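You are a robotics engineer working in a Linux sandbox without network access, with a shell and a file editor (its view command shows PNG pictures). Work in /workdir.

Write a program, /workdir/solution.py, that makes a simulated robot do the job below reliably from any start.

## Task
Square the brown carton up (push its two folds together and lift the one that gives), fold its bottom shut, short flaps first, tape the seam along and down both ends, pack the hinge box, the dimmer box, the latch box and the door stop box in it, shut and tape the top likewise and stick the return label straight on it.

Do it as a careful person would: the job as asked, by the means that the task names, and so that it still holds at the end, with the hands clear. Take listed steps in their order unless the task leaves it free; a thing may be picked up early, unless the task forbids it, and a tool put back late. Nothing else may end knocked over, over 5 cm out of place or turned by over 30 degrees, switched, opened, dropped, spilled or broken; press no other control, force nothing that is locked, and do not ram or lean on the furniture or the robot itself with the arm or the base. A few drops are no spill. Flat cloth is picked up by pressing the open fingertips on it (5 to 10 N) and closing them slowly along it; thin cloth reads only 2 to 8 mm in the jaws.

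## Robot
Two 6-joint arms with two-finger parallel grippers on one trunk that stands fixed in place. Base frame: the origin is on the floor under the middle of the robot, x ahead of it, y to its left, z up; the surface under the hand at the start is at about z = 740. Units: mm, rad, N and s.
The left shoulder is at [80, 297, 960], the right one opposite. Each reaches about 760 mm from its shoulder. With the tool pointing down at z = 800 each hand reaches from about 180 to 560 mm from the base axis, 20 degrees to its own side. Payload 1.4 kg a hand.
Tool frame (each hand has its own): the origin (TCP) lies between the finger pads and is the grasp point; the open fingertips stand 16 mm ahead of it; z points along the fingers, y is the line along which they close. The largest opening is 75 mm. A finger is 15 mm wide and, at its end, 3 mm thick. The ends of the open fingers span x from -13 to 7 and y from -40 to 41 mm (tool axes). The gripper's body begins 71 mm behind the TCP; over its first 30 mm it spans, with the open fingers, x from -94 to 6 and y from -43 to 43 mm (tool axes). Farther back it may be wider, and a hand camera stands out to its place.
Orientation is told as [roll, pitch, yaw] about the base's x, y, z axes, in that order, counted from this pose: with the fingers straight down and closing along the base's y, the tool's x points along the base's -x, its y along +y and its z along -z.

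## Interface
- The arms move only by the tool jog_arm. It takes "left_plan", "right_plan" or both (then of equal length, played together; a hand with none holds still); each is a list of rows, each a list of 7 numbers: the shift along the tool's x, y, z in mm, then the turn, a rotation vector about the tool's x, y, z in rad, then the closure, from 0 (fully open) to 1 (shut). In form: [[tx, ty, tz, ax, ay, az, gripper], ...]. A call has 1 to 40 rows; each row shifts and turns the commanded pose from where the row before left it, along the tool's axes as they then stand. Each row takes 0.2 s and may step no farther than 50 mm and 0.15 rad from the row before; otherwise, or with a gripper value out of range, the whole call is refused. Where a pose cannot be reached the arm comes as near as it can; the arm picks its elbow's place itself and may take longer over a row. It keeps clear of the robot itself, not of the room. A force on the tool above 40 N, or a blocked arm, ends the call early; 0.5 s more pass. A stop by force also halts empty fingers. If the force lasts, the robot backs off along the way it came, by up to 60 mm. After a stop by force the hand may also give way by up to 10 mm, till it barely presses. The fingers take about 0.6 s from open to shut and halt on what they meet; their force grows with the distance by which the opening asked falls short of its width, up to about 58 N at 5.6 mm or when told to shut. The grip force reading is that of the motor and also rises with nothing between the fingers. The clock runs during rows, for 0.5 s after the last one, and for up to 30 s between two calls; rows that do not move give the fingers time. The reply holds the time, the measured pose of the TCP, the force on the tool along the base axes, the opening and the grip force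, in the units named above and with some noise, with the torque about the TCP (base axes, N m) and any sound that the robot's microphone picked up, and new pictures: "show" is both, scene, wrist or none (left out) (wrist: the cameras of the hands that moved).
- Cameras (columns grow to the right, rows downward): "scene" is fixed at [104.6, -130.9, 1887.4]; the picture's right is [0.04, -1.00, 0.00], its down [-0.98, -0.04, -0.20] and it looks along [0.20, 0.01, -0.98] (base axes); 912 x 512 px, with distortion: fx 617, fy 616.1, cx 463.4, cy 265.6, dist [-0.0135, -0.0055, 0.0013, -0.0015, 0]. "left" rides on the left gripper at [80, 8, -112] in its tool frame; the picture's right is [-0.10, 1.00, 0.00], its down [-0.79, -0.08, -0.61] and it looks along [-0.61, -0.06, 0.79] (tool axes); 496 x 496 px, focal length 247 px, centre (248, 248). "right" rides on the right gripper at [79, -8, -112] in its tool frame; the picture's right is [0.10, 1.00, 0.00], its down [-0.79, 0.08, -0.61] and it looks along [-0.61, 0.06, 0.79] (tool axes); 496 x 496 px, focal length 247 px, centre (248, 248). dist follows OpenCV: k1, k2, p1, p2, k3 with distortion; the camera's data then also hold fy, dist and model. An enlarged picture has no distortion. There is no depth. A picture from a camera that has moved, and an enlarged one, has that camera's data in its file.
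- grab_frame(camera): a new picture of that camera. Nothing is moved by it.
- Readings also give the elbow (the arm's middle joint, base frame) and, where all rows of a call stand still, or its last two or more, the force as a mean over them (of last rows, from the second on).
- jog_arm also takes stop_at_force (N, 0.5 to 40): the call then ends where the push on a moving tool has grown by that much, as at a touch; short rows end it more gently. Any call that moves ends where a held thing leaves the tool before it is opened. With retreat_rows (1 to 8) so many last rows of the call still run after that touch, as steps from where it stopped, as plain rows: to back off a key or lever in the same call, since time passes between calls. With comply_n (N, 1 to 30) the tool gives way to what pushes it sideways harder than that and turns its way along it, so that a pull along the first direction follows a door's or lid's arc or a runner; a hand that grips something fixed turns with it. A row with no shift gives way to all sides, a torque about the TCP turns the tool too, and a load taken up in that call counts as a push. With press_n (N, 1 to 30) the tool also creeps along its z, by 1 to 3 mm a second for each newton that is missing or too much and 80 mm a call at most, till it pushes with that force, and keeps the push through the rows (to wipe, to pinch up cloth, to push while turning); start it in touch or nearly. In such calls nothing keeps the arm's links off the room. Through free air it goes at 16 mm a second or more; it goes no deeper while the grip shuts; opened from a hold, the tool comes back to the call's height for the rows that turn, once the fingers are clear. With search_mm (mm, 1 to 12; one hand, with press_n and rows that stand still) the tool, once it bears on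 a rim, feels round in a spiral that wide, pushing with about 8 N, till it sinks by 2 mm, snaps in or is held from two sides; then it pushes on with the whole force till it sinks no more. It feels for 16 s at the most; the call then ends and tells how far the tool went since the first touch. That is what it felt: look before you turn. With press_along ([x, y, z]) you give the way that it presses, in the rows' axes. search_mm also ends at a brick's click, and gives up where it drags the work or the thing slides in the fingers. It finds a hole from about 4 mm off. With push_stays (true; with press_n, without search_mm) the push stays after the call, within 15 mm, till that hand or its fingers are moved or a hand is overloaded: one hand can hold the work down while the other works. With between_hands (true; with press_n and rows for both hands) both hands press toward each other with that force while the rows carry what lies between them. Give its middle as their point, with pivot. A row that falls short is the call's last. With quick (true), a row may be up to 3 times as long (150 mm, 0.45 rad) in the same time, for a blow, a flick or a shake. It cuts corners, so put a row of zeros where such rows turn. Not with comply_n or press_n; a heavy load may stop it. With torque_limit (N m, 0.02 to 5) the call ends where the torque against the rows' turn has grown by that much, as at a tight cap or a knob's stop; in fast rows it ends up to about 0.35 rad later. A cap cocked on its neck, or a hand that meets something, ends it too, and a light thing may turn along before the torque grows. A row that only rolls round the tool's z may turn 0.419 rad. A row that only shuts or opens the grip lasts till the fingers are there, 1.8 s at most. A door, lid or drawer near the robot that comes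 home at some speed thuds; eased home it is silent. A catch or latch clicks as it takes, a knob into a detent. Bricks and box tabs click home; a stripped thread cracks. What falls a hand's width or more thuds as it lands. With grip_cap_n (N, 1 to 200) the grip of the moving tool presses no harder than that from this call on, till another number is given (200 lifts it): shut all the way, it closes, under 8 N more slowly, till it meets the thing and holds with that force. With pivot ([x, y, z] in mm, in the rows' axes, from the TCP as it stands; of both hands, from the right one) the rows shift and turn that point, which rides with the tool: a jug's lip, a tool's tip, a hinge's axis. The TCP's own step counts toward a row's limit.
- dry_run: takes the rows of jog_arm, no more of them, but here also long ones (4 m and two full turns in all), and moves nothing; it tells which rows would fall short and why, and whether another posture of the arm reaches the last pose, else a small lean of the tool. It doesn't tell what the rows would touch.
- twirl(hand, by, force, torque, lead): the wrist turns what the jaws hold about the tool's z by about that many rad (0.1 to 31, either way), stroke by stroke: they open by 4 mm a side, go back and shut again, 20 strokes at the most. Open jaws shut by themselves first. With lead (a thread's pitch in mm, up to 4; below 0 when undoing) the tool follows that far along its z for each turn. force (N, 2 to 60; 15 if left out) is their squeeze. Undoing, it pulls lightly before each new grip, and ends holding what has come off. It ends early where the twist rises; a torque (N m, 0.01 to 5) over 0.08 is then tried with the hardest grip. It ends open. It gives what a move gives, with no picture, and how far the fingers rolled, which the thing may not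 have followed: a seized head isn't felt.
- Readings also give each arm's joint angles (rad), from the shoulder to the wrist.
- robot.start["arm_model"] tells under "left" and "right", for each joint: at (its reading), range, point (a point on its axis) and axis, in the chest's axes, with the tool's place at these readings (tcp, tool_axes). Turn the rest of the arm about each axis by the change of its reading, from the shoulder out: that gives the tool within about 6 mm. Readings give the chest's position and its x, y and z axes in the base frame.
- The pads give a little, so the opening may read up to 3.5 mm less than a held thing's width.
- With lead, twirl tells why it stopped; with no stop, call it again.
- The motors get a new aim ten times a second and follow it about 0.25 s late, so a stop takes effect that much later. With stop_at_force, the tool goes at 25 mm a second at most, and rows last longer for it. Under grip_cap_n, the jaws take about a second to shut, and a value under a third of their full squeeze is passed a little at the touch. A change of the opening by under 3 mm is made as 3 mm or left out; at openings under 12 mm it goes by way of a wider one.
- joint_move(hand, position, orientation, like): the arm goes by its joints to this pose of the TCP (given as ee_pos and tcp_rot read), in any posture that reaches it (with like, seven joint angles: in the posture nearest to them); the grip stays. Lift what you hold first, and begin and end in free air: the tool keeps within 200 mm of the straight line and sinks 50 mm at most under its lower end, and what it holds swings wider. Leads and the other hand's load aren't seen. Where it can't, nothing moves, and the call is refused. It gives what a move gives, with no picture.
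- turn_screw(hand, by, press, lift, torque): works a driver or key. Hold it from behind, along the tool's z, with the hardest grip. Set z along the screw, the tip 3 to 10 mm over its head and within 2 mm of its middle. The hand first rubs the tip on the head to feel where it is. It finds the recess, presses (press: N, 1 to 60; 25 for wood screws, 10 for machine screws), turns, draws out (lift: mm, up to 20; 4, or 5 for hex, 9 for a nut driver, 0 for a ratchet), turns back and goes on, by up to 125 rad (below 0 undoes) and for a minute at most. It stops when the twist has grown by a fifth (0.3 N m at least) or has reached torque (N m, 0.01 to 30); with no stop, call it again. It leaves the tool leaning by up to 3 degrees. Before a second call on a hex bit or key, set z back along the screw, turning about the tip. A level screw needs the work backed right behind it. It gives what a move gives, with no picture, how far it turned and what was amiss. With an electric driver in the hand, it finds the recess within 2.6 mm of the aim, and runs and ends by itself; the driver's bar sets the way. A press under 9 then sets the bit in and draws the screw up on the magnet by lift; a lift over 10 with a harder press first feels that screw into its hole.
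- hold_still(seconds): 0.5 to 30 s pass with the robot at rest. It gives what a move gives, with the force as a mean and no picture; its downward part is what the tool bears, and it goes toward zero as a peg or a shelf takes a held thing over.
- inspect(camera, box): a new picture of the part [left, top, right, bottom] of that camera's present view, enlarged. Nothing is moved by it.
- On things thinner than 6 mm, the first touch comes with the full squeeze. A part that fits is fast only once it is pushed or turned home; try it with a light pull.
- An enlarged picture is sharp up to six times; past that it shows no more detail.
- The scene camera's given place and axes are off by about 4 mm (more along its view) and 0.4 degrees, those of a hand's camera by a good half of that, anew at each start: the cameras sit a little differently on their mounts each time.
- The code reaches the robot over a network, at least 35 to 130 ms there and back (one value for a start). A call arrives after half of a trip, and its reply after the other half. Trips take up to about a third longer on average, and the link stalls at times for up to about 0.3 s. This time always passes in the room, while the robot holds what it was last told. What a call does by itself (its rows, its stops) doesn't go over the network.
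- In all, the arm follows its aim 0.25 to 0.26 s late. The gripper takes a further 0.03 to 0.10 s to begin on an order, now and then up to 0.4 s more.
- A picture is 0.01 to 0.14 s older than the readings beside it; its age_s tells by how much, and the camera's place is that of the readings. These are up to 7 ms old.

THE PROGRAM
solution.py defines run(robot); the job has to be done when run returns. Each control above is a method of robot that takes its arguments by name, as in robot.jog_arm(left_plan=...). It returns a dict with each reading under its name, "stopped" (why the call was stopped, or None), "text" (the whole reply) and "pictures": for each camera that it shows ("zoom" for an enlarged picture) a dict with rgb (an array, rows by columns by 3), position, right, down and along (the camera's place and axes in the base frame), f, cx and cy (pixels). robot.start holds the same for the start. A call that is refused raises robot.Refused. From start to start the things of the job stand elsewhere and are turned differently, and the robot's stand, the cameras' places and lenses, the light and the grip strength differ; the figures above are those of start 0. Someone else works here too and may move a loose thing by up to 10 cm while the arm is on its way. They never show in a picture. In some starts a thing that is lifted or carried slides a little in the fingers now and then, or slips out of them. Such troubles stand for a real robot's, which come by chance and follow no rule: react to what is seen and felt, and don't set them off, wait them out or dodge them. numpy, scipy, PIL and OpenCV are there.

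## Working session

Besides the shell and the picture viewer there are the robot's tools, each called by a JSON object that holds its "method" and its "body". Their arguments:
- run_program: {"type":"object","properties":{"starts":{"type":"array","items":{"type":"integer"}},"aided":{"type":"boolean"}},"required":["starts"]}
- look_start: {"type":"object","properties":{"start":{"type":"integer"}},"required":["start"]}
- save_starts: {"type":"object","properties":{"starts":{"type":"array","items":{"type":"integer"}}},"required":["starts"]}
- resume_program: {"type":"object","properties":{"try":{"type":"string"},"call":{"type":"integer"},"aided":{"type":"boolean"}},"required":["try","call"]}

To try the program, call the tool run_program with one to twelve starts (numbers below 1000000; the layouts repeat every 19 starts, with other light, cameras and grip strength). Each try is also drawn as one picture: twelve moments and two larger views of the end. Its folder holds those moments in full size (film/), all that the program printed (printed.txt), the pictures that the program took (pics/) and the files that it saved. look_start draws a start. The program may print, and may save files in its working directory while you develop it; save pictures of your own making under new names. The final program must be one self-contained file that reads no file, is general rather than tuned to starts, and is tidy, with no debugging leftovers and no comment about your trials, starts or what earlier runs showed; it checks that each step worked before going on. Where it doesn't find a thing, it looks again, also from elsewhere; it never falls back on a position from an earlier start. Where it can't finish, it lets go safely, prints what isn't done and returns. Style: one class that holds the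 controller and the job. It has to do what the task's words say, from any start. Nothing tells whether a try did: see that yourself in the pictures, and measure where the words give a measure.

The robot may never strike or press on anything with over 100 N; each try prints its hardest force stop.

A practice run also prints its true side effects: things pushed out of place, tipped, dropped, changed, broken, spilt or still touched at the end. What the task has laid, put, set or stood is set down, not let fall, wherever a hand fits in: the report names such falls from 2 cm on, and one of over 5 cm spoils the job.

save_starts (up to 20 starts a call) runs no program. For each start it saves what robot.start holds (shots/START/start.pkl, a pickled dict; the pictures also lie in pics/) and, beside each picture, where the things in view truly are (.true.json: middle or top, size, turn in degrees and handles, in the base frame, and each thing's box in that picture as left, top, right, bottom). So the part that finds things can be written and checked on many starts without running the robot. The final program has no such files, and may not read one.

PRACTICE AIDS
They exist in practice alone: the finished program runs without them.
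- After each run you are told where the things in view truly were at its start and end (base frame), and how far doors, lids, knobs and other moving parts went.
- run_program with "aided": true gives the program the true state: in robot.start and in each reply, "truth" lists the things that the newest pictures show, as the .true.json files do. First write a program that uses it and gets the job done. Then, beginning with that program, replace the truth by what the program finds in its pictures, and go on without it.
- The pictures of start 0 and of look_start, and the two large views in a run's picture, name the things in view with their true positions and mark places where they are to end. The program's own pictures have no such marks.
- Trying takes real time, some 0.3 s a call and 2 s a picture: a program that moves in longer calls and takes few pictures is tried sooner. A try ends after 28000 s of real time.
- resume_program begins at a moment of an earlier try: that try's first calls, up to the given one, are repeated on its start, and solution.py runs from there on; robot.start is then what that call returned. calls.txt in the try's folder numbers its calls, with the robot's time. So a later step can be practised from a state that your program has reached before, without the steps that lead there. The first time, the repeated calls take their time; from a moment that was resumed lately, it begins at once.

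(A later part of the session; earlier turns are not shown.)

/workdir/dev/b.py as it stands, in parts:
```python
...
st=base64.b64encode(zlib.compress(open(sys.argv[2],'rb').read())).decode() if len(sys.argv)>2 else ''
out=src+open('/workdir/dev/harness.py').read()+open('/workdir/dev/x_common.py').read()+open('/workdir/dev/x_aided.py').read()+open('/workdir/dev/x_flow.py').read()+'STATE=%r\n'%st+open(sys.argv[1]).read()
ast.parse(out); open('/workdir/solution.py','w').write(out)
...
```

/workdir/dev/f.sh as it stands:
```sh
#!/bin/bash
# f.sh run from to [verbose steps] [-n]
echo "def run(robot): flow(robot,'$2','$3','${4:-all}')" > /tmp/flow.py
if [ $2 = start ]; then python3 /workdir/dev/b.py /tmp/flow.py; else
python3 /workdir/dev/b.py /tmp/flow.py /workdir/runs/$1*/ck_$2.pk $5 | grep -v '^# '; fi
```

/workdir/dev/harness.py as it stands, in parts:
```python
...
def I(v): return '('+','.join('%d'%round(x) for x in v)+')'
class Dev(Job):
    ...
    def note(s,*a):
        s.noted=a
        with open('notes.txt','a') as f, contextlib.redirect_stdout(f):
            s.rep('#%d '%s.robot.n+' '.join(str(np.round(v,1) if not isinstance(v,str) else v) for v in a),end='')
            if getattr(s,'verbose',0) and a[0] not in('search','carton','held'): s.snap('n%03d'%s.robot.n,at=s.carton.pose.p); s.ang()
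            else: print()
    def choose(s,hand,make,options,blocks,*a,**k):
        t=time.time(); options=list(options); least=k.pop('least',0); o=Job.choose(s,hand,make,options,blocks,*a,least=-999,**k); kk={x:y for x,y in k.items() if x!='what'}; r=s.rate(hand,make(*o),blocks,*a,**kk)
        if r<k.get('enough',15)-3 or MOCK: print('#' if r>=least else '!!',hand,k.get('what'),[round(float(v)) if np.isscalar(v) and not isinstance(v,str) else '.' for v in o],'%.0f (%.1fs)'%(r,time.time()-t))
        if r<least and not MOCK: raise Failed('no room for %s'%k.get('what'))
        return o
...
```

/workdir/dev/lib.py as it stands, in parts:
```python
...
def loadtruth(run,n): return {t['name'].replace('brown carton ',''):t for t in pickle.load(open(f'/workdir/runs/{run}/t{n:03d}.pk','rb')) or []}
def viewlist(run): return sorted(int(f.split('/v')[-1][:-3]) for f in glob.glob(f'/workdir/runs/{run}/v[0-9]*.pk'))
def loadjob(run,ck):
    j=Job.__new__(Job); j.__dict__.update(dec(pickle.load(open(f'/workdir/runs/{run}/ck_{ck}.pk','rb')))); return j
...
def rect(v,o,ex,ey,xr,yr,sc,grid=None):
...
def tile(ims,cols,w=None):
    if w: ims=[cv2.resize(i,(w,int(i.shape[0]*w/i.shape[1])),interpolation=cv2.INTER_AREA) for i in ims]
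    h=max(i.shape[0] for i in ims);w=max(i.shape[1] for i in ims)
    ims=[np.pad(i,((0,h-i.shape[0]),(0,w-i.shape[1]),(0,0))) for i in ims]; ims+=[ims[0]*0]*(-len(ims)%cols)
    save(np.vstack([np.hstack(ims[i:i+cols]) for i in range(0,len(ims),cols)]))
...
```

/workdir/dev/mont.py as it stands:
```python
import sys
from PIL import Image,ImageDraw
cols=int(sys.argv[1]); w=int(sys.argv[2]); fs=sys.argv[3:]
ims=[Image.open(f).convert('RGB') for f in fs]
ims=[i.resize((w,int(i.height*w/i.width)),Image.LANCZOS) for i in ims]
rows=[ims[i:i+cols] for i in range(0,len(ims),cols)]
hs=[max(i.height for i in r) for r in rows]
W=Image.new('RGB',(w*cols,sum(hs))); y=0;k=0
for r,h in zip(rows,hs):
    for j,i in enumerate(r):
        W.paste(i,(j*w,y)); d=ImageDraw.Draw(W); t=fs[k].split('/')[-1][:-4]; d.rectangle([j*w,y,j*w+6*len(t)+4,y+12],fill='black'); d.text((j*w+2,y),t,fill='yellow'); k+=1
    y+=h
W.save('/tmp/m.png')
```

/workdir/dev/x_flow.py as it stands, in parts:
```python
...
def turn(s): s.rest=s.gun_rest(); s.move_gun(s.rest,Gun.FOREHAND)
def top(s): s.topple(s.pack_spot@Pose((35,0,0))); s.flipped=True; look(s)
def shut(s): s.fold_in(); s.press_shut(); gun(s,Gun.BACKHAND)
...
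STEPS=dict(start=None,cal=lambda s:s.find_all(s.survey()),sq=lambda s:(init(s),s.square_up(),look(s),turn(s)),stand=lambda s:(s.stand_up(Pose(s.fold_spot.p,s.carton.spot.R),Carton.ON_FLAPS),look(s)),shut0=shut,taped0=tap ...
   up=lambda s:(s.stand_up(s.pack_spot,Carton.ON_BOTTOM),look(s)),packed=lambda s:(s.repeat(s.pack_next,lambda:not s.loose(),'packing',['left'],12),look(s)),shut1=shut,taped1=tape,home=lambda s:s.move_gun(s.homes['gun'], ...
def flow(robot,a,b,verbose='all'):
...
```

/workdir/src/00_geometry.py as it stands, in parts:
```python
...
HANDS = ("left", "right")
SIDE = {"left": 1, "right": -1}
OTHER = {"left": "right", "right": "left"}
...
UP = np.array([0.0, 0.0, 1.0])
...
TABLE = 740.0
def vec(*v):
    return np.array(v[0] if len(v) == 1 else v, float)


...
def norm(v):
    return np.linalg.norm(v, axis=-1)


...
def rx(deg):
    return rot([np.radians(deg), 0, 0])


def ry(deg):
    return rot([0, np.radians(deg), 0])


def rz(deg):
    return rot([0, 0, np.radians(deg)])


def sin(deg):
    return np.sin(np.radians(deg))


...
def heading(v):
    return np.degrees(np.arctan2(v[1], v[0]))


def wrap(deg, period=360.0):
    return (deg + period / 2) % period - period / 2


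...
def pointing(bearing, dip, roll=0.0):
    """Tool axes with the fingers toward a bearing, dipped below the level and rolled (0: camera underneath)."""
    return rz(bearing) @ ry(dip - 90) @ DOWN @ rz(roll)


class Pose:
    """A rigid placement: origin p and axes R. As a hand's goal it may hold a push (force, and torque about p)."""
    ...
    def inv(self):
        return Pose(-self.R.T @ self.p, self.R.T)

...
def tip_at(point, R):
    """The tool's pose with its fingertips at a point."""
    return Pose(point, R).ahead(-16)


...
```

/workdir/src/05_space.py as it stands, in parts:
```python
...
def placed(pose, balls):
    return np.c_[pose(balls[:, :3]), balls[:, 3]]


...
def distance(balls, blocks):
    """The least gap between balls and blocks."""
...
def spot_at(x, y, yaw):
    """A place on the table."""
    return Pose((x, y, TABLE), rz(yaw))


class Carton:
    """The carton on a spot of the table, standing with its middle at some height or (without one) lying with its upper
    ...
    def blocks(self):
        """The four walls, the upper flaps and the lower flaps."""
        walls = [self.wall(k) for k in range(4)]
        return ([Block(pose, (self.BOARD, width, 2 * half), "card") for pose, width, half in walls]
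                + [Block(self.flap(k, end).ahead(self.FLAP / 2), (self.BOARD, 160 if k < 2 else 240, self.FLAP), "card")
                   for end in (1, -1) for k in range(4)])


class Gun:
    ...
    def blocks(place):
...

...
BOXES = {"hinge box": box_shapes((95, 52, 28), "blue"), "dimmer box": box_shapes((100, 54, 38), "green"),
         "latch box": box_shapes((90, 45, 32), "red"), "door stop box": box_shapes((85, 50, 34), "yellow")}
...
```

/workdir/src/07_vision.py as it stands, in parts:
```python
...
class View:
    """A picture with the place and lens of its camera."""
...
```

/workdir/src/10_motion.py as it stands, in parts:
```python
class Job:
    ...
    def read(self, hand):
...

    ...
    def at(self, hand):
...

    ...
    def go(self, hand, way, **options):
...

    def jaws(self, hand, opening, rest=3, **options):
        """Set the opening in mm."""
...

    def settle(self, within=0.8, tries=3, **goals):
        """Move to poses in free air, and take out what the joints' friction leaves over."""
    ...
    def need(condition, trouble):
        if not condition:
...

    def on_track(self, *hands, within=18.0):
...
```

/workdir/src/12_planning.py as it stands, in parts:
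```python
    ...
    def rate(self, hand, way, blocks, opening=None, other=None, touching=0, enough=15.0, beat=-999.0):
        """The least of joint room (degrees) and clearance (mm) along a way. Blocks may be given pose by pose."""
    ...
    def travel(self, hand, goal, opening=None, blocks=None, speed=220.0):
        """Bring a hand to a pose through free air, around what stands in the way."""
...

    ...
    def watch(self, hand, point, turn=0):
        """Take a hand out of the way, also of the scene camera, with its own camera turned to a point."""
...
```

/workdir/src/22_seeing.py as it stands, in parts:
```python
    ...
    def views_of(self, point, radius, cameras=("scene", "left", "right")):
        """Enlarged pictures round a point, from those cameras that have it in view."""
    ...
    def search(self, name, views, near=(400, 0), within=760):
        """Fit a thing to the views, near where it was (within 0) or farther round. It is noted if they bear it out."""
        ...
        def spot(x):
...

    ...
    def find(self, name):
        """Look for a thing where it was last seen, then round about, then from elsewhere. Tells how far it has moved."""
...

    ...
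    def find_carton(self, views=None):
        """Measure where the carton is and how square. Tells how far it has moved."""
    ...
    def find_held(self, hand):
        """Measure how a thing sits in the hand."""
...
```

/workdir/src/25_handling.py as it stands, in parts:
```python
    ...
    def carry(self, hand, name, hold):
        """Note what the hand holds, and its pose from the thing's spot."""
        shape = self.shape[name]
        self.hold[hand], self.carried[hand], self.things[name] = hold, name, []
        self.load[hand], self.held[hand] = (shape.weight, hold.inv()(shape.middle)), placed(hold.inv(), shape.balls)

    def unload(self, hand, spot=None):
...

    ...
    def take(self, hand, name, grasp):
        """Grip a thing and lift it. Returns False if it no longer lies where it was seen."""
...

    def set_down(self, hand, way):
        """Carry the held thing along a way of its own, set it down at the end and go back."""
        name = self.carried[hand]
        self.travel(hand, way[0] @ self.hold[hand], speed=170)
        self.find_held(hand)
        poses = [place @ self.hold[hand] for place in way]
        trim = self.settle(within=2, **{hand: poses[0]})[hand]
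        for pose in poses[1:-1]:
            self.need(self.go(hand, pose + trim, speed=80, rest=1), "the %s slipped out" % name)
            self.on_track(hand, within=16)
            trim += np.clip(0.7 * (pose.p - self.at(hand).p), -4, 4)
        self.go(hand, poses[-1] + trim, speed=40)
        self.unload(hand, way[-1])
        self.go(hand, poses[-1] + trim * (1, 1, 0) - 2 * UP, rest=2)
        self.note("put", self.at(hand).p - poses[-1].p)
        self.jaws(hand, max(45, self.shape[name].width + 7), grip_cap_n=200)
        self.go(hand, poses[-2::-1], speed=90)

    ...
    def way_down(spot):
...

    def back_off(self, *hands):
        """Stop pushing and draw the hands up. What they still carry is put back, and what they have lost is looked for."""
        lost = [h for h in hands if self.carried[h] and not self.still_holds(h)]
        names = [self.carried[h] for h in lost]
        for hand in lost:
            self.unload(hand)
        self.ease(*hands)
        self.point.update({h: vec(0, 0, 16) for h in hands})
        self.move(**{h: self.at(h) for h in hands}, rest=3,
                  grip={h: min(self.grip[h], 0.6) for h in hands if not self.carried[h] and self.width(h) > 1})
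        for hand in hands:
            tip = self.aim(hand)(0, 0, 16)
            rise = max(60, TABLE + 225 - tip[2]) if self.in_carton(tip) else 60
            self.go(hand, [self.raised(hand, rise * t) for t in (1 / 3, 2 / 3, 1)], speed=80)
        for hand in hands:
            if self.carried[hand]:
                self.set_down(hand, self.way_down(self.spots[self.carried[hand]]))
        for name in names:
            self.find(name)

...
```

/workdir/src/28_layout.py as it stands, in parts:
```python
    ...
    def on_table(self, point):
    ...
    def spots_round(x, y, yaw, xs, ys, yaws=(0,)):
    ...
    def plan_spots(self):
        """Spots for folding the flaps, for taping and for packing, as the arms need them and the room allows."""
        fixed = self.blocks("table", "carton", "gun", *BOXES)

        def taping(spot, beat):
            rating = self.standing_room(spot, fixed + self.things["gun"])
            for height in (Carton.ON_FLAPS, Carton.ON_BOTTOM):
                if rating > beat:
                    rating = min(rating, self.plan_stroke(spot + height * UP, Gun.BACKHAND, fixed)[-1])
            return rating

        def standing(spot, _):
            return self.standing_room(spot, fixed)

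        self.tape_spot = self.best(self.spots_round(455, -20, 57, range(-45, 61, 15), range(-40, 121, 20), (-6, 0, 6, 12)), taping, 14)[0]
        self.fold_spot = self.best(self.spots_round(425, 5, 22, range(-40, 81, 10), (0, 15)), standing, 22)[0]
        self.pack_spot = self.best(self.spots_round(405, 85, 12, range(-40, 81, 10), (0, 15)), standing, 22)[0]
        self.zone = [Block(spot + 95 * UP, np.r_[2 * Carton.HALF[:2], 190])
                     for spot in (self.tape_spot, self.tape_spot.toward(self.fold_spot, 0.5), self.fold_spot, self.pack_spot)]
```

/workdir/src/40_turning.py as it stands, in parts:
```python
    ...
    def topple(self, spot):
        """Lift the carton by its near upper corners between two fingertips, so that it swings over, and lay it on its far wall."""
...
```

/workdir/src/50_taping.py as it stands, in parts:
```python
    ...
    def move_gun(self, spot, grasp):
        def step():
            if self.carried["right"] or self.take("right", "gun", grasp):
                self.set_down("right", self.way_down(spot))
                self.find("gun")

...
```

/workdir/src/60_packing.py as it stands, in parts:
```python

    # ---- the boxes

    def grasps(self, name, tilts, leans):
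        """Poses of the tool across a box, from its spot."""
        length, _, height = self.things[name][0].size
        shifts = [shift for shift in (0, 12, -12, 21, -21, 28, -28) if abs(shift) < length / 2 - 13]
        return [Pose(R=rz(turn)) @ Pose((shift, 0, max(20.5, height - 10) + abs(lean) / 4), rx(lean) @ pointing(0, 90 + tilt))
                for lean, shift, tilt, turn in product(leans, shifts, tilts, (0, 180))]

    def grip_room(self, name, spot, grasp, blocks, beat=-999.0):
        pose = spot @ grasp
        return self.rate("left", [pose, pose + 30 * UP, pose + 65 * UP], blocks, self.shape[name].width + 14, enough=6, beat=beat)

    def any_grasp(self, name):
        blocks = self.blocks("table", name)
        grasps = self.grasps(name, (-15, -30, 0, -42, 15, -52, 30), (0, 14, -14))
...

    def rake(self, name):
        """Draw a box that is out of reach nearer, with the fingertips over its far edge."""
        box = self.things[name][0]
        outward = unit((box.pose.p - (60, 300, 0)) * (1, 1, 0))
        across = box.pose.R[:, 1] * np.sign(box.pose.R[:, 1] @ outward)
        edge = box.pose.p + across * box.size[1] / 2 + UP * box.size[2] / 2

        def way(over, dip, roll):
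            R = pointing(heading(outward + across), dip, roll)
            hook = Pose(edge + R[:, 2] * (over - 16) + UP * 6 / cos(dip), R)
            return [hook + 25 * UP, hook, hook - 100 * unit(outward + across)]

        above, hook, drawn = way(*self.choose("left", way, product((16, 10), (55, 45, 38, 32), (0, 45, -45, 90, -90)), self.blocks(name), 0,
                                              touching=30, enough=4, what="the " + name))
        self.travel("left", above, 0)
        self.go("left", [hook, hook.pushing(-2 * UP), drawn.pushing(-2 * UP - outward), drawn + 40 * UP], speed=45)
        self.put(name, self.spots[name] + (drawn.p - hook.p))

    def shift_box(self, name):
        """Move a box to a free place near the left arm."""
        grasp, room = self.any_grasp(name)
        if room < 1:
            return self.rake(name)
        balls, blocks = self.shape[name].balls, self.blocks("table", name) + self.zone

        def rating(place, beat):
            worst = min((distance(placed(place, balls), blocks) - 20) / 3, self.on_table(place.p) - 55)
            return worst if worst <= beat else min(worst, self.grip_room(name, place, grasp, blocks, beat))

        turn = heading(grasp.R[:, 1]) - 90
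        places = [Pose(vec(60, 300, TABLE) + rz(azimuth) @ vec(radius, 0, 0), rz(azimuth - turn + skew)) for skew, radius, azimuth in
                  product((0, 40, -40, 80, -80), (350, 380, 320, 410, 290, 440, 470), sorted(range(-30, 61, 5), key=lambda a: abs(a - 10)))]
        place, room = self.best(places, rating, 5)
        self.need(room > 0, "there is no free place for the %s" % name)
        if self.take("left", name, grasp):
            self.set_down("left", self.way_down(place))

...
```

View /workdir/runs/068_start8/film.png

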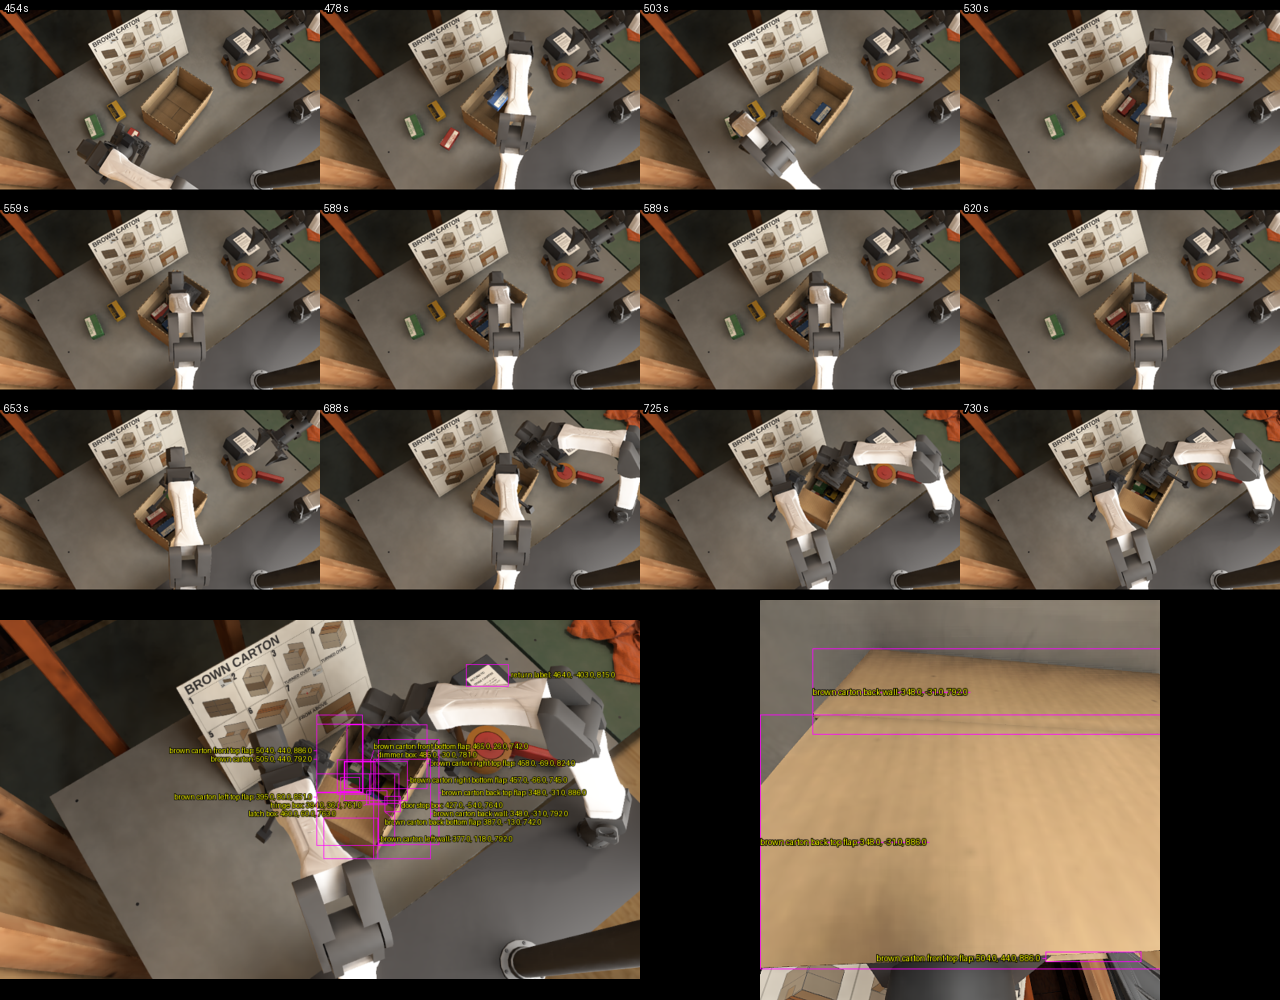

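```bash
cd /workdir && cat > /tmp/t1.py <<'E'
exec(open('/workdir/dev/lib.py').read())
j=loadjob('063_start8','up'); j.things={}; j.offset={h:np.zeros(6) for h in HANDS}
size=(100,54,38); sh=BOXES['dimmer box'][0]
def test(spot):
    c=Carton(spot,Carton.ON_BOTTOM,90,[-4]*4); inside=c.blocks()[:8]; out=[]
    for end,side in product((1,-1),(1,-1)):
        res={}
        for tilt,shift in product((-24,-32,-40),(0,12,-12)):
            best=-99
            for lean,gap,inner in product((0,7,-7),(8,12),(8,)):
                g=Pose((shift,0,28+abs(lean)/4),rx(lean)@pointing(0,90+tilt))
                place=Pose((side*(27+gap),end*(inner+50),7),rz(end*90))
                way=[spot@(place+(-side*i,-end*e,u))@g for i,e,u in ((16,10,205),(12,5,130),(0,0,50),(0,0,14),(0,0,0))]
                best=max(best,j.rate('left',way,inside,57,beat=best))
            res[tilt,shift]=round(best)
        out.append(max(res.items(),key=lambda t:t[1])+(res[-32,0],res[-24,-12]))
    return out
for x,y,yaw in [(405,85,12),(405,85,-12),(405,85,-20),(405,110,-15),(400,150,-10),(400,150,-20),(380,120,-15),(380,180,-10),(420,180,-10),(440,150,-15),(400,220,0)]:
    print((x,y,yaw),test(spot_at(x,y,yaw)))
E
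python3 /tmp/t1.py
```

```text
(405, 85, 12) [((-24, 12), -16, -23, -19), ((-24, 12), -17, -24, -20), ((-24, -12), 6, 5, 6), ((-24, -12), 6, 5, 6)]
(405, 85, -12) [((-24, 0), -9, -12, -9), ((-24, 0), -3, -7, -4), ((-24, -12), 2, 0, 2), ((-24, -12), 5, 5, 5)]
(405, 85, -20) [((-24, 0), -8, -12, -8), ((-24, -12), 0, -2, 0), ((-24, -12), -1, -4, -1), ((-32, 0), 5, 5, 2)]
(405, 110, -15) [((-24, 0), -8, -13, -8), ((-24, -12), -1, -2, -1), ((-24, -12), 0, -3, 0), ((-32, 0), 5, 5, 4)]
(400, 150, -10) [((-24, 0), -8, -13, -8), ((-24, -12), 0, 0, 0), ((-24, -12), 0, -3, 0), ((-24, -12), 6, 5, 6)]
(400, 150, -20) [((-24, 0), -6, -11, -6), ((-24, -12), -1, -1, -1), ((-24, 0), -4, -8, -4), ((-40, 12), 4, 3, 2)]
(380, 120, -15) [((-24, 0), -8, -13, -8), ((-24, -12), -1, -1, -1), ((-24, -12), 0, -3, 0), ((-24, -12), 6, 5, 6)]
(380, 180, -10) [((-24, 0), -7, -12, -8), ((-40, 0), 0, -1, -1), ((-24, -12), -1, -5, -1), ((-24, -12), 6, 5, 6)]
(420, 180, -10) [((-24, 0), -7, -12, -7), ((-32, 0), 0, 0, -1), ((-24, -12), -2, -6, -2), ((-32, 0), 5, 5, 3)]
(440, 150, -15) [((-24, 0), -7, -12, -7), ((-40, 12), 0, -1, -1), ((-24, -12), -3, -7, -3), ((-40, 12), 3, 1, 0)]
(400, 220, 0) [((-24, 0), -8, -13, -8), ((-40, 12), 0, -1, -1), ((-24, -12), 0, -4, 0), ((-24, -12), 6, 5, 6)]
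```

```bash
cd /workdir && cat > /tmp/t1.py <<'E'
exec(open('/workdir/dev/lib.py').read())
j=loadjob('063_start8','up'); j.things={}; j.offset={h:np.zeros(6) for h in HANDS}
def test(spot,up):
    c=Carton(spot,Carton.ON_BOTTOM,90,up); inside=c.blocks()[:8]; out=[]
    for end,side in product((1,-1),(1,-1)):
        res={}
        for lean in (0,8,16):
          best=-99; bo=None
          for tilt,shift,sg,gap,yaw in product((-16,-24,-32,-40),(0,-12,-21),(1,-1),(4,8,12),(0,)):
                g=Pose((shift,0,28+abs(lean)/4),rx(sg*lean)@pointing(0,90+tilt))
                place=Pose((side*(27+gap),end*(6+50),7),rz(end*90+yaw))
                way=[spot@(place+(-side*i,-end*e,u))@g for i,e,u in ((0,0,0),(0,0,50),(12,5,130),(16,10,205))]
                r=j.rate('left',way,inside,57,beat=best)
                if r>best+.5: best,bo=r,(tilt,shift,sg*lean,gap)
          res[lean]=(round(best),bo)
        print('   ',end,side,*['%d%s'%v for v in res.values()])
for x,y,yaw in [(405,85,-20),(400,150,-20),(360,150,-25)]:
  for up in ([-4]*4,[-4,-4,-14,-4]):
    print((x,y,yaw),up); test(spot_at(x,y,yaw),up)
E
python3 /tmp/t1.py
```

```text
(405, 85, -20) [-4, -4, -4, -4]
    1 1 -21(-16, 0, 0, 4) 0(-16, -21, -8, 4) 10(-24, -12, -16, 4)
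    1 -1 2(-16, -21, 0, 4) -6(-16, -12, -8, 4) -17(-16, 0, -16, 4)
    -1 1 -15(-16, 0, 0, 4) 6(-16, -21, 8, 4) 10(-24, -12, 16, 4)
    -1 -1 3(-16, -21, 0, 4) 5(-40, 0, -8, 8) -7(-40, 0, -16, 12)
(405, 85, -20) [-4, -4, -14, -4]
    1 1 -10(-16, -12, 0, 4) 8(-16, -21, -8, 4) 10(-24, -12, -16, 4)
    1 -1 2(-16, -21, 0, 4) -6(-16, -12, -8, 4) -17(-16, 0, -16, 4)
    -1 1 -5(-16, -12, 0, 4) 10(-24, -12, 8, 4) 10(-24, -12, 16, 4)
    -1 -1 3(-16, -21, 0, 4) 5(-40, 0, -8, 8) -7(-40, 0, -16, 12)
(400, 150, -20) [-4, -4, -4, -4]
    1 1 -19(-16, 0, 0, 4) 2(-16, -21, -8, 4) 10(-24, -12, -16, 4)
    1 -1 3(-16, -21, 0, 4) -2(-16, -12, 8, 12) -13(-16, 0, 16, 12)
    -1 1 -17(-16, 0, 0, 4) 3(-16, -21, 8, 4) 10(-24, -12, 16, 4)
    -1 -1 3(-16, -21, 0, 4) 1(-32, 0, -8, 8) -9(-32, 0, -16, 12)
(400, 150, -20) [-4, -4, -14, -4]
    1 1 -9(-16, -12, 0, 4) 10(-24, -12, -8, 4) 10(-24, -12, -16, 4)
    1 -1 3(-16, -21, 0, 4) -2(-16, -12, 8, 12) -13(-16, 0, 16, 12)
    -1 1 -7(-16, -12, 0, 4) 10(-24, -12, 8, 4) 10(-24, -12, 16, 4)
    -1 -1 3(-16, -21, 0, 4) 1(-32, 0, -8, 8) -9(-32, 0, -16, 12)
(360, 150, -25) [-4, -4, -4, -4]
    1 1 -19(-16, 0, 0, 4) 2(-16, -21, -8, 4) 10(-24, -12, -16, 4)
    1 -1 3(-16, -21, 0, 4) 2(-16, -21, 8, 12) -8(-16, -12, 16, 12)
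    -1 1 -18(-16, 0, 0, 4) 3(-16, -21, 8, 4) 10(-24, -12, 16, 4)
    -1 -1 3(-16, -21, 0, 4) 3(-32, 0, -8, 8) -6(-32, 0, -16, 12)
(360, 150, -25) [-4, -4, -14, -4]
    1 1 -8(-16, -12, 0, 4) 10(-24, -12, -8, 4) 10(-24, -12, -16, 4)
    1 -1 3(-16, -21, 0, 4) 2(-16, -21, 8, 12) -8(-16, -12, 16, 12)
    -1 1 -8(-16, -12, 0, 4) 10(-24, -12, 8, 4) 10(-24, -12, 16, 4)
    -1 -1 3(-16, -21, 0, 4) 3(-32, 0, -8, 8) -6(-24, 0, -16, 12)
```

```bash
cd /workdir && cat > /tmp/t2.py <<'E'
exec(open('/workdir/dev/lib.py').read())
run='068_start8'; last=None
for n in viewlist(run):
    T=loadtruth(run,n)
    if 'brown carton' not in T or n>600: continue
    c=T['brown carton']; F=Pose(vec(*c['centre'][:2],740),rz(c['yaw']+90))@Pose((-86.7,0,0))
    o=I(F.p[:2])+' '.join('%s%s%d'%(k[:3],I(F.inv()(T[k]['centre'])),wrap(T[k]['yaw']-c['yaw'],180)) for k in BOXES if k in T and norm(F.inv()(T[k]['centre']))<150)
    if o!=last: print(n,o)
    last=o
print(T['hinge box'] if 'hinge box' in T else '')
E
python3 /tmp/t2.py; python3 dev/mont.py 3 430 runs/068_start8/n{380,410,430,438,514,576}.png
```

```text
356 (388,80)
381 (388,78)hin(-18,-11,27)-1
384 (388,78)hin(-22,-9,21)-1
411 (388,78)hin(-22,-9,21)-1 lat(48,3,29)-1
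414 (388,78)hin(-22,-9,21)-1 lat(49,3,23)0
429 (388,78)hin(-21,-5,21)0 lat(49,3,23)0
431 (388,78)hin(-20,2,21)0 lat(49,3,23)0
433 (386,88)hin(-21,7,21)-1 lat(48,4,23)-1
435 (383,97)hin(-20,14,20)-3 lat(50,13,22)-3
437 (382,102)hin(-20,20,20)-6 lat(51,18,22)-6
439 (382,102)hin(-20,21,21)-7 lat(51,20,22)-7
441 (382,102)hin(-20,21,20)-7 lat(51,20,22)-7
468 (382,104)hin(-20,24,21)-7 lat(51,21,22)-7
470 (379,114)hin(-19,25,21)-9 lat(51,22,22)-10
472 (379,114)hin(-19,31,21)-11 lat(53,26,23)-13
474 (379,114)hin(-19,30,21)-11 lat(53,26,23)-13
499 (379,114)hin(-19,31,21)-11 lat(53,26,23)-13
501 (379,114)hin(-18,37,21)-12 lat(52,33,23)-13
503 (378,119)hin(-18,37,21)-12 lat(52,33,23)-13
519 (378,119)lat(52,33,23)-13
526 (378,119)hin(-18,37,21)-12 lat(52,33,23)-13
528 (378,119)lat(52,33,23)-13
536 (378,119)hin(-18,37,21)-12 lat(52,33,23)-13 doo(-24,-59,25)-1
539 (378,119)hin(-18,37,21)-12 lat(52,33,23)-13 doo(-23,-59,24)-1
540 (378,119)lat(52,33,23)-13 doo(-23,-59,24)-1
541 (378,119)hin(-18,37,21)-12 lat(52,33,23)-13 doo(-23,-59,24)-1
577 (378,119)hin(-18,37,21)-12 dim(41,-59,43)5 lat(52,33,23)-13 doo(-23,-59,24)-1
580 (378,119)hin(-18,37,21)-12 dim(39,-59,41)4 lat(52,33,23)-14 doo(-24,-59,24)1
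594 (421,17)hin(-19,37,21)-12 dim(39,-59,41)4 lat(52,34,23)-13 doo(-24,-58,24)1
596 (421,16)hin(-18,37,21)-12 dim(39,-59,41)4 lat(52,32,23)-14 doo(-23,-59,24)1
598 (421,15)hin(-18,37,21)-12 dim(39,-59,41)4 lat(53,33,23)-13 doo(-23,-59,24)1
{'name': 'hinge box', 'centre': [394.0, 36.0, 761.0], 'size': [95.0, 52.0, 28.0], 'yaw': 102.0, 'tilt': 0, 'foot_top_z': [747.0, 775.0]}
```

View /tmp/m.png

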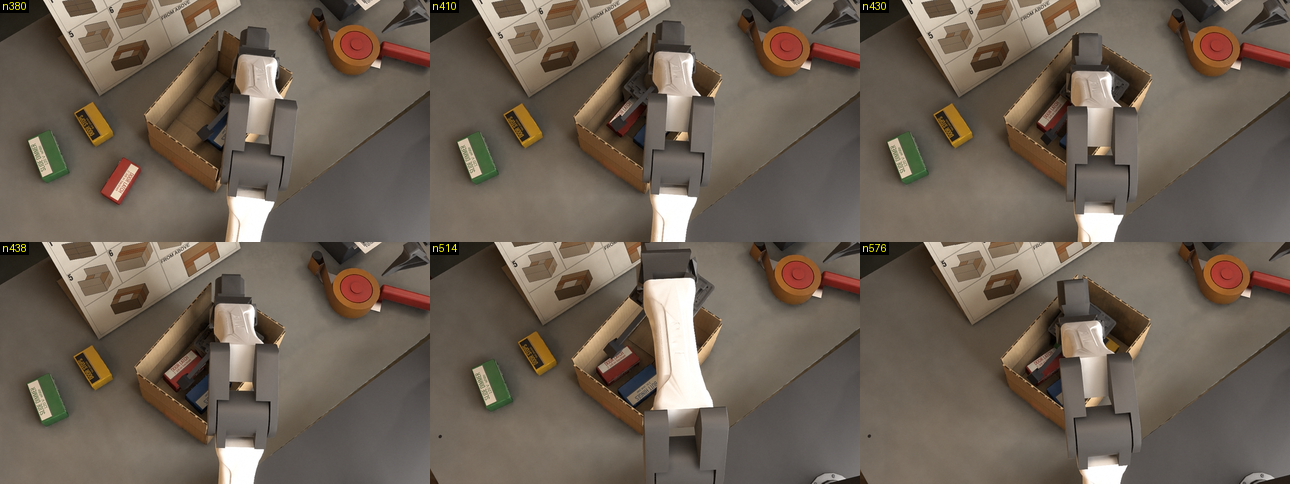

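```bash
cd /workdir && cat > /tmp/t1.py <<'E'
exec(open('/workdir/dev/lib.py').read())
j=loadjob('063_start8','up'); j.things={}; j.offset={h:np.zeros(6) for h in HANDS}
def test(spot,up):
    c=Carton(spot,Carton.ON_BOTTOM,90,up); inside=c.blocks()[:8]; out=[]
    for end,side in product((-1,),(1,-1)):
        res={}
        for tilt,shift in ((-24,0),(-24,-8),(-32,0),(-40,0),(-40,8),(-48,8)):
          best=-99; bo=None
          for lean,gap,inner in product((0,5,-5),(4,8,12),(4,8,12)):
                g=Pose((shift,0,28+abs(lean)/4),rx(lean)@pointing(0,90+tilt))
                place=Pose((side*(27+gap),end*(inner+50),7),rz(end*90))
                way=[spot@(place+(-side*i,-end*e,u))@g for i,e,u in ((0,0,0),(0,0,50),(12,0,130),(16,0,205))]
                r=j.rate('left',way,inside,57,beat=best)
                if r>best+.5: best,bo=r,(lean,gap,inner)
          res[tilt,shift]=(round(best),bo)
        print('   ',end,side,*['%d%s'%v for v in res.values()])
for x,y,yaw in [(425,0,0),(390,0,0),(470,0,0),(425,0,10),(425,0,22)]:
  for up in ([0]*4,):
    print((x,y,yaw),up); test(spot_at(x,y,yaw),up)
E
python3 /tmp/t1.py
```

```text
(425, 0, 0) [0, 0, 0, 0]
    -1 1 -1(5, 4, 4) 5(5, 4, 4) 4(5, 4, 4) 2(5, 4, 12) 2(5, 4, 12) -2(5, 4, 12)
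    -1 -1 -1(0, 4, 4) 4(0, 4, 4) 7(-5, 4, 4) 7(-5, 4, 8) 7(-5, 4, 4) 7(-5, 4, 4)
(390, 0, 0) [0, 0, 0, 0]
    -1 1 -1(5, 4, 4) 7(5, 4, 4) 6(5, 4, 4) 3(5, 4, 12) 4(5, 4, 12) 0(5, 4, 12)
    -1 -1 -1(0, 4, 4) 7(-5, 4, 4) 7(-5, 4, 4) 7(-5, 4, 8) 7(-5, 4, 4) 7(-5, 4, 4)
(470, 0, 0) [0, 0, 0, 0]
    -1 1 -30(5, 4, 4) -26(5, 4, 4) -9(5, 4, 4) 0(5, 4, 12) 0(5, 4, 12) -5(5, 4, 12)
    -1 -1 -7(5, 8, 4) -5(5, 4, 4) -1(0, 8, 4) 7(-5, 4, 8) 4(0, 4, 4) 7(-5, 4, 4)
(425, 0, 10) [0, 0, 0, 0]
    -1 1 -1(5, 4, 4) 7(5, 4, 4) 7(5, 4, 4) 7(5, 4, 8) 7(5, 4, 4) 5(5, 4, 4)
    -1 -1 -1(0, 4, 4) 3(0, 4, 4) 7(-5, 4, 4) 7(-5, 4, 8) 7(-5, 4, 4) 7(-5, 4, 4)
(425, 0, 22) [0, 0, 0, 0]
    -1 1 -1(5, 4, 4) 7(5, 4, 4) 7(5, 4, 4) 7(5, 4, 8) 7(5, 4, 4) 7(5, 4, 4)
    -1 -1 -1(0, 4, 4) 3(0, 4, 4) 7(-5, 4, 4) 7(-5, 4, 8) 7(-5, 4, 4) 7(-5, 4, 4)
```

```bash
cd /workdir && python3 - <<'E'
p='src/60_packing.py'; s=open(p).read()
rake=s[s.index('    def rake'):s.index('    def shift_box')]
new='''
    # ---- the boxes

    def grasps(self, name, tilts=(-32, -40, -25), shifts=(0, -8, 8), leans=(0,)):
        """Poses of the tool across a box, from its spot: by default those with which the hand fits into the carton."""
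        length, _, height = self.shape[name].looks[0].size
        return [Pose(R=rz(turn)) @ Pose((shift, 0, max(20.5, height - 10) + abs(lean) / 4), rx(lean) @ pointing(0, 90 + tilt))
                for lean, shift, tilt, turn in product(leans, shifts, tilts, (0, 180)) if abs(shift) < length / 2 - 13]

    def best_grasp(self, hand, name, spot, grasps):
        blocks, opening = self.blocks("table", name), self.shape[name].width + 14
        return self.best(grasps, lambda grasp, beat: self.rate(hand, [spot @ grasp + up * UP for up in (0, 30, 65)], blocks, opening,
                                                               beat=max(beat, -3)), 5)

'''+rake+'''    def shift_box(self, name, packer, zone=()):
        """Move a box to a free place, outside a zone, from where a hand can pack it."""
        grasps = self.grasps(name, (-15, -30, 0, -42, 15, -52, 30), (0, 12, -12, 21, -21, 28, -28), (0, 14, -14))
        found = {hand: self.best_grasp(hand, name, self.spots[name], grasps) for hand in HANDS}
        hand = "left" if found["left"][1] >= 1 else "right"
        grasp, room = found[hand]
        if room < 1:
            return self.rake(name)
        balls, blocks, packing = self.shape[name].balls, self.blocks("table", name) + list(zone), self.grasps(name, shifts=(0,))

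        def rating(place, beat):
            worst = min((distance(placed(place, balls), blocks) - 20) / 3, self.on_table(place.p) - 30)
            for option in ((hand, name, place, [grasp]), (packer, name, place, packing)):
                if worst > max(beat, 0):
                    worst = min(worst, self.best_grasp(*option)[1])
            return worst

        handy = (380, 340) if packer == "left" else (250, 0)
        points = sorted(product(range(190, 620, 20), range(-160, 580, 20)), key=lambda point: norm(vec(point) - handy))
        place, room = self.best((spot_at(*point, yaw) for point in points for yaw in range(0, 360, 15)), rating, 5)
        self.note("shift", name, place.p, place.yaw(), room)
        self.need(room > 0, "there is no free place for the %s" % name)
        if self.take(hand, name, grasp):
            self.set_down(hand, place)
            self.find(name)

    def in_carton(self, point):
        carton = self.carton
        return bool(carton and carton.height == Carton.ON_BOTTOM and (abs(carton.pose.inv()(point)) < Carton.HALF)[:2].all())

    def way_in(self, hand):
        """The way of the held box down between the flaps, to a corner at the end of the carton away from the hand's shoulder."""
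        name, carton, end, hold = self.carried[hand], self.carton, -SIDE[hand], self.hold[hand]
        length, width, _ = self.shape[name].looks[0].size
        walls, boxes = carton.blocks()[:8], self.blocks("table", "carton")

        def way(pitch, inner, gap, lean, side):
            R = ry(-side * lean) @ rx(end * pitch) @ rz(90 + 90 * end - heading(hold.R[:, 1]))
            place = Pose((side * (width / 2 + gap), end * (length / 2 + inner), 2 * Carton.BOARD + (width * sin(lean) + length * abs(sin(pitch))) / 2), R)
            return [carton.spot @ (place + (-side * inward, 0, up)) for inward, up in ((20, 200), (14, 130), (2, 50), (0, 14), (0, 0))]

        def rating(option, beat):
            places = way(*option)[::-1]
            room = distance(placed(places[0], self.shape[name].balls), walls + boxes) - 7
            return room if room <= beat else min(room, self.rate(hand, [p @ hold for p in places], walls + boxes, width + 3, beat=beat))

        option, room = self.best(product((0, 7, -7, 14, -14), (9, 14, 4), (12, 17, 7, 2), (6, 11, 0), (1, -1)), rating, 5)
        self.note("way", name, option, room)
        self.need(room > -7, "there is no room for the %s in the carton" % name)
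        return way(*option)

    def loose(self):
        """The boxes that are not packed, the nearest first."""
        return sorted((name for name in BOXES if not self.in_carton(self.spots[name].p)), key=lambda name: norm(self.spots[name].p - (60, 300, TABLE)))

    def look_in(self, hand):
        """See from above how the boxes lie in the carton."""
        def over(dip):
            return [self.carton.spot @ tip_at((-10, 0, 220), pointing(-90 * SIDE[hand], dip))]

        self.travel(hand, *over(*self.choose(hand, over, product((85, 78, 70, 60)), self.blocks(), 75, enough=3, what="a look")), 75)
        views = self.views_of(self.carton.pose.p, 260)
        self.find_carton(views)
        for name in BOXES:
            if name not in self.loose() and not self.search(name, views, self.spots[name].p, 0):
                self.find(name)

    def pack_next(self):
        """Take the next step of packing. Each hand fills the end away from its shoulder; the left one passes boxes to the right one."""
        loose = self.loose()
        self.find_carton()
        ends = [np.sign(self.carton.spot.inv()(self.spots[name].p)[1]) for name in BOXES if name not in loose]
        hands = [hand for hand in HANDS if ends.count(-SIDE[hand]) < 2]
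        for hand, name in product(hands[::-1], loose):
            grasp, room = self.best_grasp(hand, name, self.spots[name], self.grasps(name))
            if room > 0:
                if self.take(hand, name, grasp):
                    self.set_down(hand)
                    self.look_in(hand)
                return
        self.shift_box(loose[0], hands[-1])
'''
open(p,'w').write(new)
p='src/25_handling.py'; s=open(p).read()
a=s.index('    def set_down'); b=s.index('    def back_off')
s=s[:a]+'''    def set_down(self, hand, spot=None):
        """Set the held thing down on a spot or else in the carton, and go back up."""
        def plan():
            places = [spot + up * UP for up in (70, 12, 0)] if spot else self.way_in(hand)
            return places[-1], [place @ self.hold[hand] for place in places]

        name = self.carried[hand]
        self.travel(hand, plan()[1][0], speed=170)
        self.find_held(hand)
        place, poses = plan()
        trim = self.settle(within=2, **{hand: poses[0]})[hand]
        for pose in poses[1:-1]:
            self.need(self.go(hand, pose + trim, speed=80, rest=1), "the %s slipped out" % name)
            self.note("down", self.at(hand).p - pose.p)
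            self.on_track(hand, within=16)
            trim += np.clip(0.7 * (pose.p - self.at(hand).p), -4, 4)
        self.go(hand, poses[-1] + trim, speed=40)
        self.load[hand] = None
        self.go(hand, poses[-1] + trim * (1, 1, 0) - 3 * UP, rest=2)
        self.note("put", self.at(hand).p - poses[-1].p)
        self.need(spot or self.at(hand).p[2] < poses[-1].p[2] + 10, "the %s landed on something" % name)
        self.unload(hand, place)
        self.jaws(hand, max(45, self.shape[name].width + 7), grip_cap_n=200)
        self.go(hand, poses[-2::-1], speed=90)

'''+s[b:]
s=s.replace("self.set_down(hand, self.way_down(self.spots[self.carried[hand]]))","self.set_down(hand, self.spots[self.carried[hand]])")
s=s.replace('''        shape = self.shape[name]
        self.travel(hand, self.spots[name] @ grasp + 65''','''        shape = self.shape[name]
        if name in BOXES:
            self.watch(OTHER[hand], self.carton.pose.p)
        self.travel(hand, self.spots[name] @ grasp + 65''')
open(p,'w').write(s)
p='src/50_taping.py'; s=open(p).read()
s=s.replace('self.set_down("right", self.way_down(spot))','self.set_down("right", spot)'); open(p,'w').write(s)
p='src/28_layout.py'; s=open(p).read()
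s=s.replace("self.spots_round(405, 85, 12, range(-40, 81, 10), (0, 15))","self.spots_round(410, 0, 0, range(-20, 61, 10), (0, 15))"); open(p,'w').write(s)
p='dev/x_flow.py'; s=open(p).read()
s=s.replace("def top(s): s.topple(s.pack_spot@Pose((35,0,0)))","def top(s): s.pack_spot=spot_at(410,0,0); s.topple(s.pack_spot@Pose((45,0,0)))").replace("'packing',['left'],12","'packing',HANDS,14"); open(p,'w').write(s)
E
time dev/f.sh 063 taped0 home "packed shut1 taped1" -v | grep -v '^   '; grep -h 'shift\|way' /tmp/mock/notes.txt | cut -c1-90
```

```text
resume at call 292
CK lying call 318 t=417
CK up call 327 t=438
  search #352 hinge box False sc0 
  search #377 hinge box False sc0 
  search #377 latch box False sc0 
  search #419 hinge box False sc-37 
  search #419 latch box False sc-35 
  search #419 door stop box False sc-35 
  search #463 hinge box False sc-22 
  search #463 dimmer box False sc-43 
  search #463 latch box False sc-35 
  search #463 door stop box False sc-35 
CK packed call 464 t=626
CK shut1 call 589 t=729
CK taped1 call 699 t=812
CK home call 714 t=834
mock: 452 s
#901 away |l e(-9,18,-38) P(0,0,-7) w3 |r e(0,0,0) P(0,0,0) w10     (353,120,742) -89.0
#332 way hinge box [ 0  9 12 11  1] 8.8 |l e(4,2,3) P(0,0,0) w3 |r e(0,0,0) P(0,0,0) w75  
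#334 way hinge box [ 0  9 12 11  1] 8.8 |l e(3,-3,9) P(0,0,0) w3 |r e(0,0,0) P(0,0,0) w75 
#357 way latch box [ 0  9 12  6 -1] 5.3 |l e(4,-1,4) P(0,0,0) w3 |r e(0,0,0) P(0,0,0) w75 
#359 way latch box [ 0  9 12  6 -1] 5.3 |l e(1,-3,7) P(0,0,0) w3 |r e(0,0,0) P(0,0,0) w75 
#377 shift door stop box [ 270. -160.  740.] -60.0 6.1 |l e(0,0,0) P(0,0,0) w75 |r e(0,0,0
#399 way door stop box [ 0 14 12  6 -1] 5.2 |l e(0,0,0) P(0,0,0) w75 |r e(2,-1,2) P(0,0,0)
#401 way door stop box [ 0 14 12  6 -1] 5.2 |l e(0,0,0) P(0,0,0) w75 |r e(2,3,8) P(0,0,0) 
#419 shift dimmer box [ 270. -160.  740.] -60.0 6.1 |l e(0,0,0) P(0,0,0) w75 |r e(0,0,0) P
#442 way dimmer box [-7  4 12 11  1] 6.3 |l e(0,0,0) P(0,0,0) w75 |r e(2,-1,2) P(0,0,0) w3
#444 way dimmer box [-7  4 12 11  1] 6.3 |l e(0,0,0) P(0,0,0) w75 |r e(3,3,9) P(0,0,0) w3 
real	1m5.558s
user	1m1.298s
sys	0m0.878s
```

```bash
cd /workdir && cat > /tmp/t3.py <<'E'
exec(open('/workdir/dev/lib.py').read())
ims=[]
for s in range(19):
    st=pickle.load(open(f'shots/{s}/start.pkl','rb')); v=View('scene',st['pictures']['scene'])
    im=rect(v,(0,0,740),(0,-1,0),(1,0,0),(-700,700),(0,900),.27,200); cv2.putText(im,str(s),(170,30),0,.8,(255,0,255),2); ims.append(im)
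tile(ims,4)
E
python3 /tmp/t3.py
```

```text
(no output)
```

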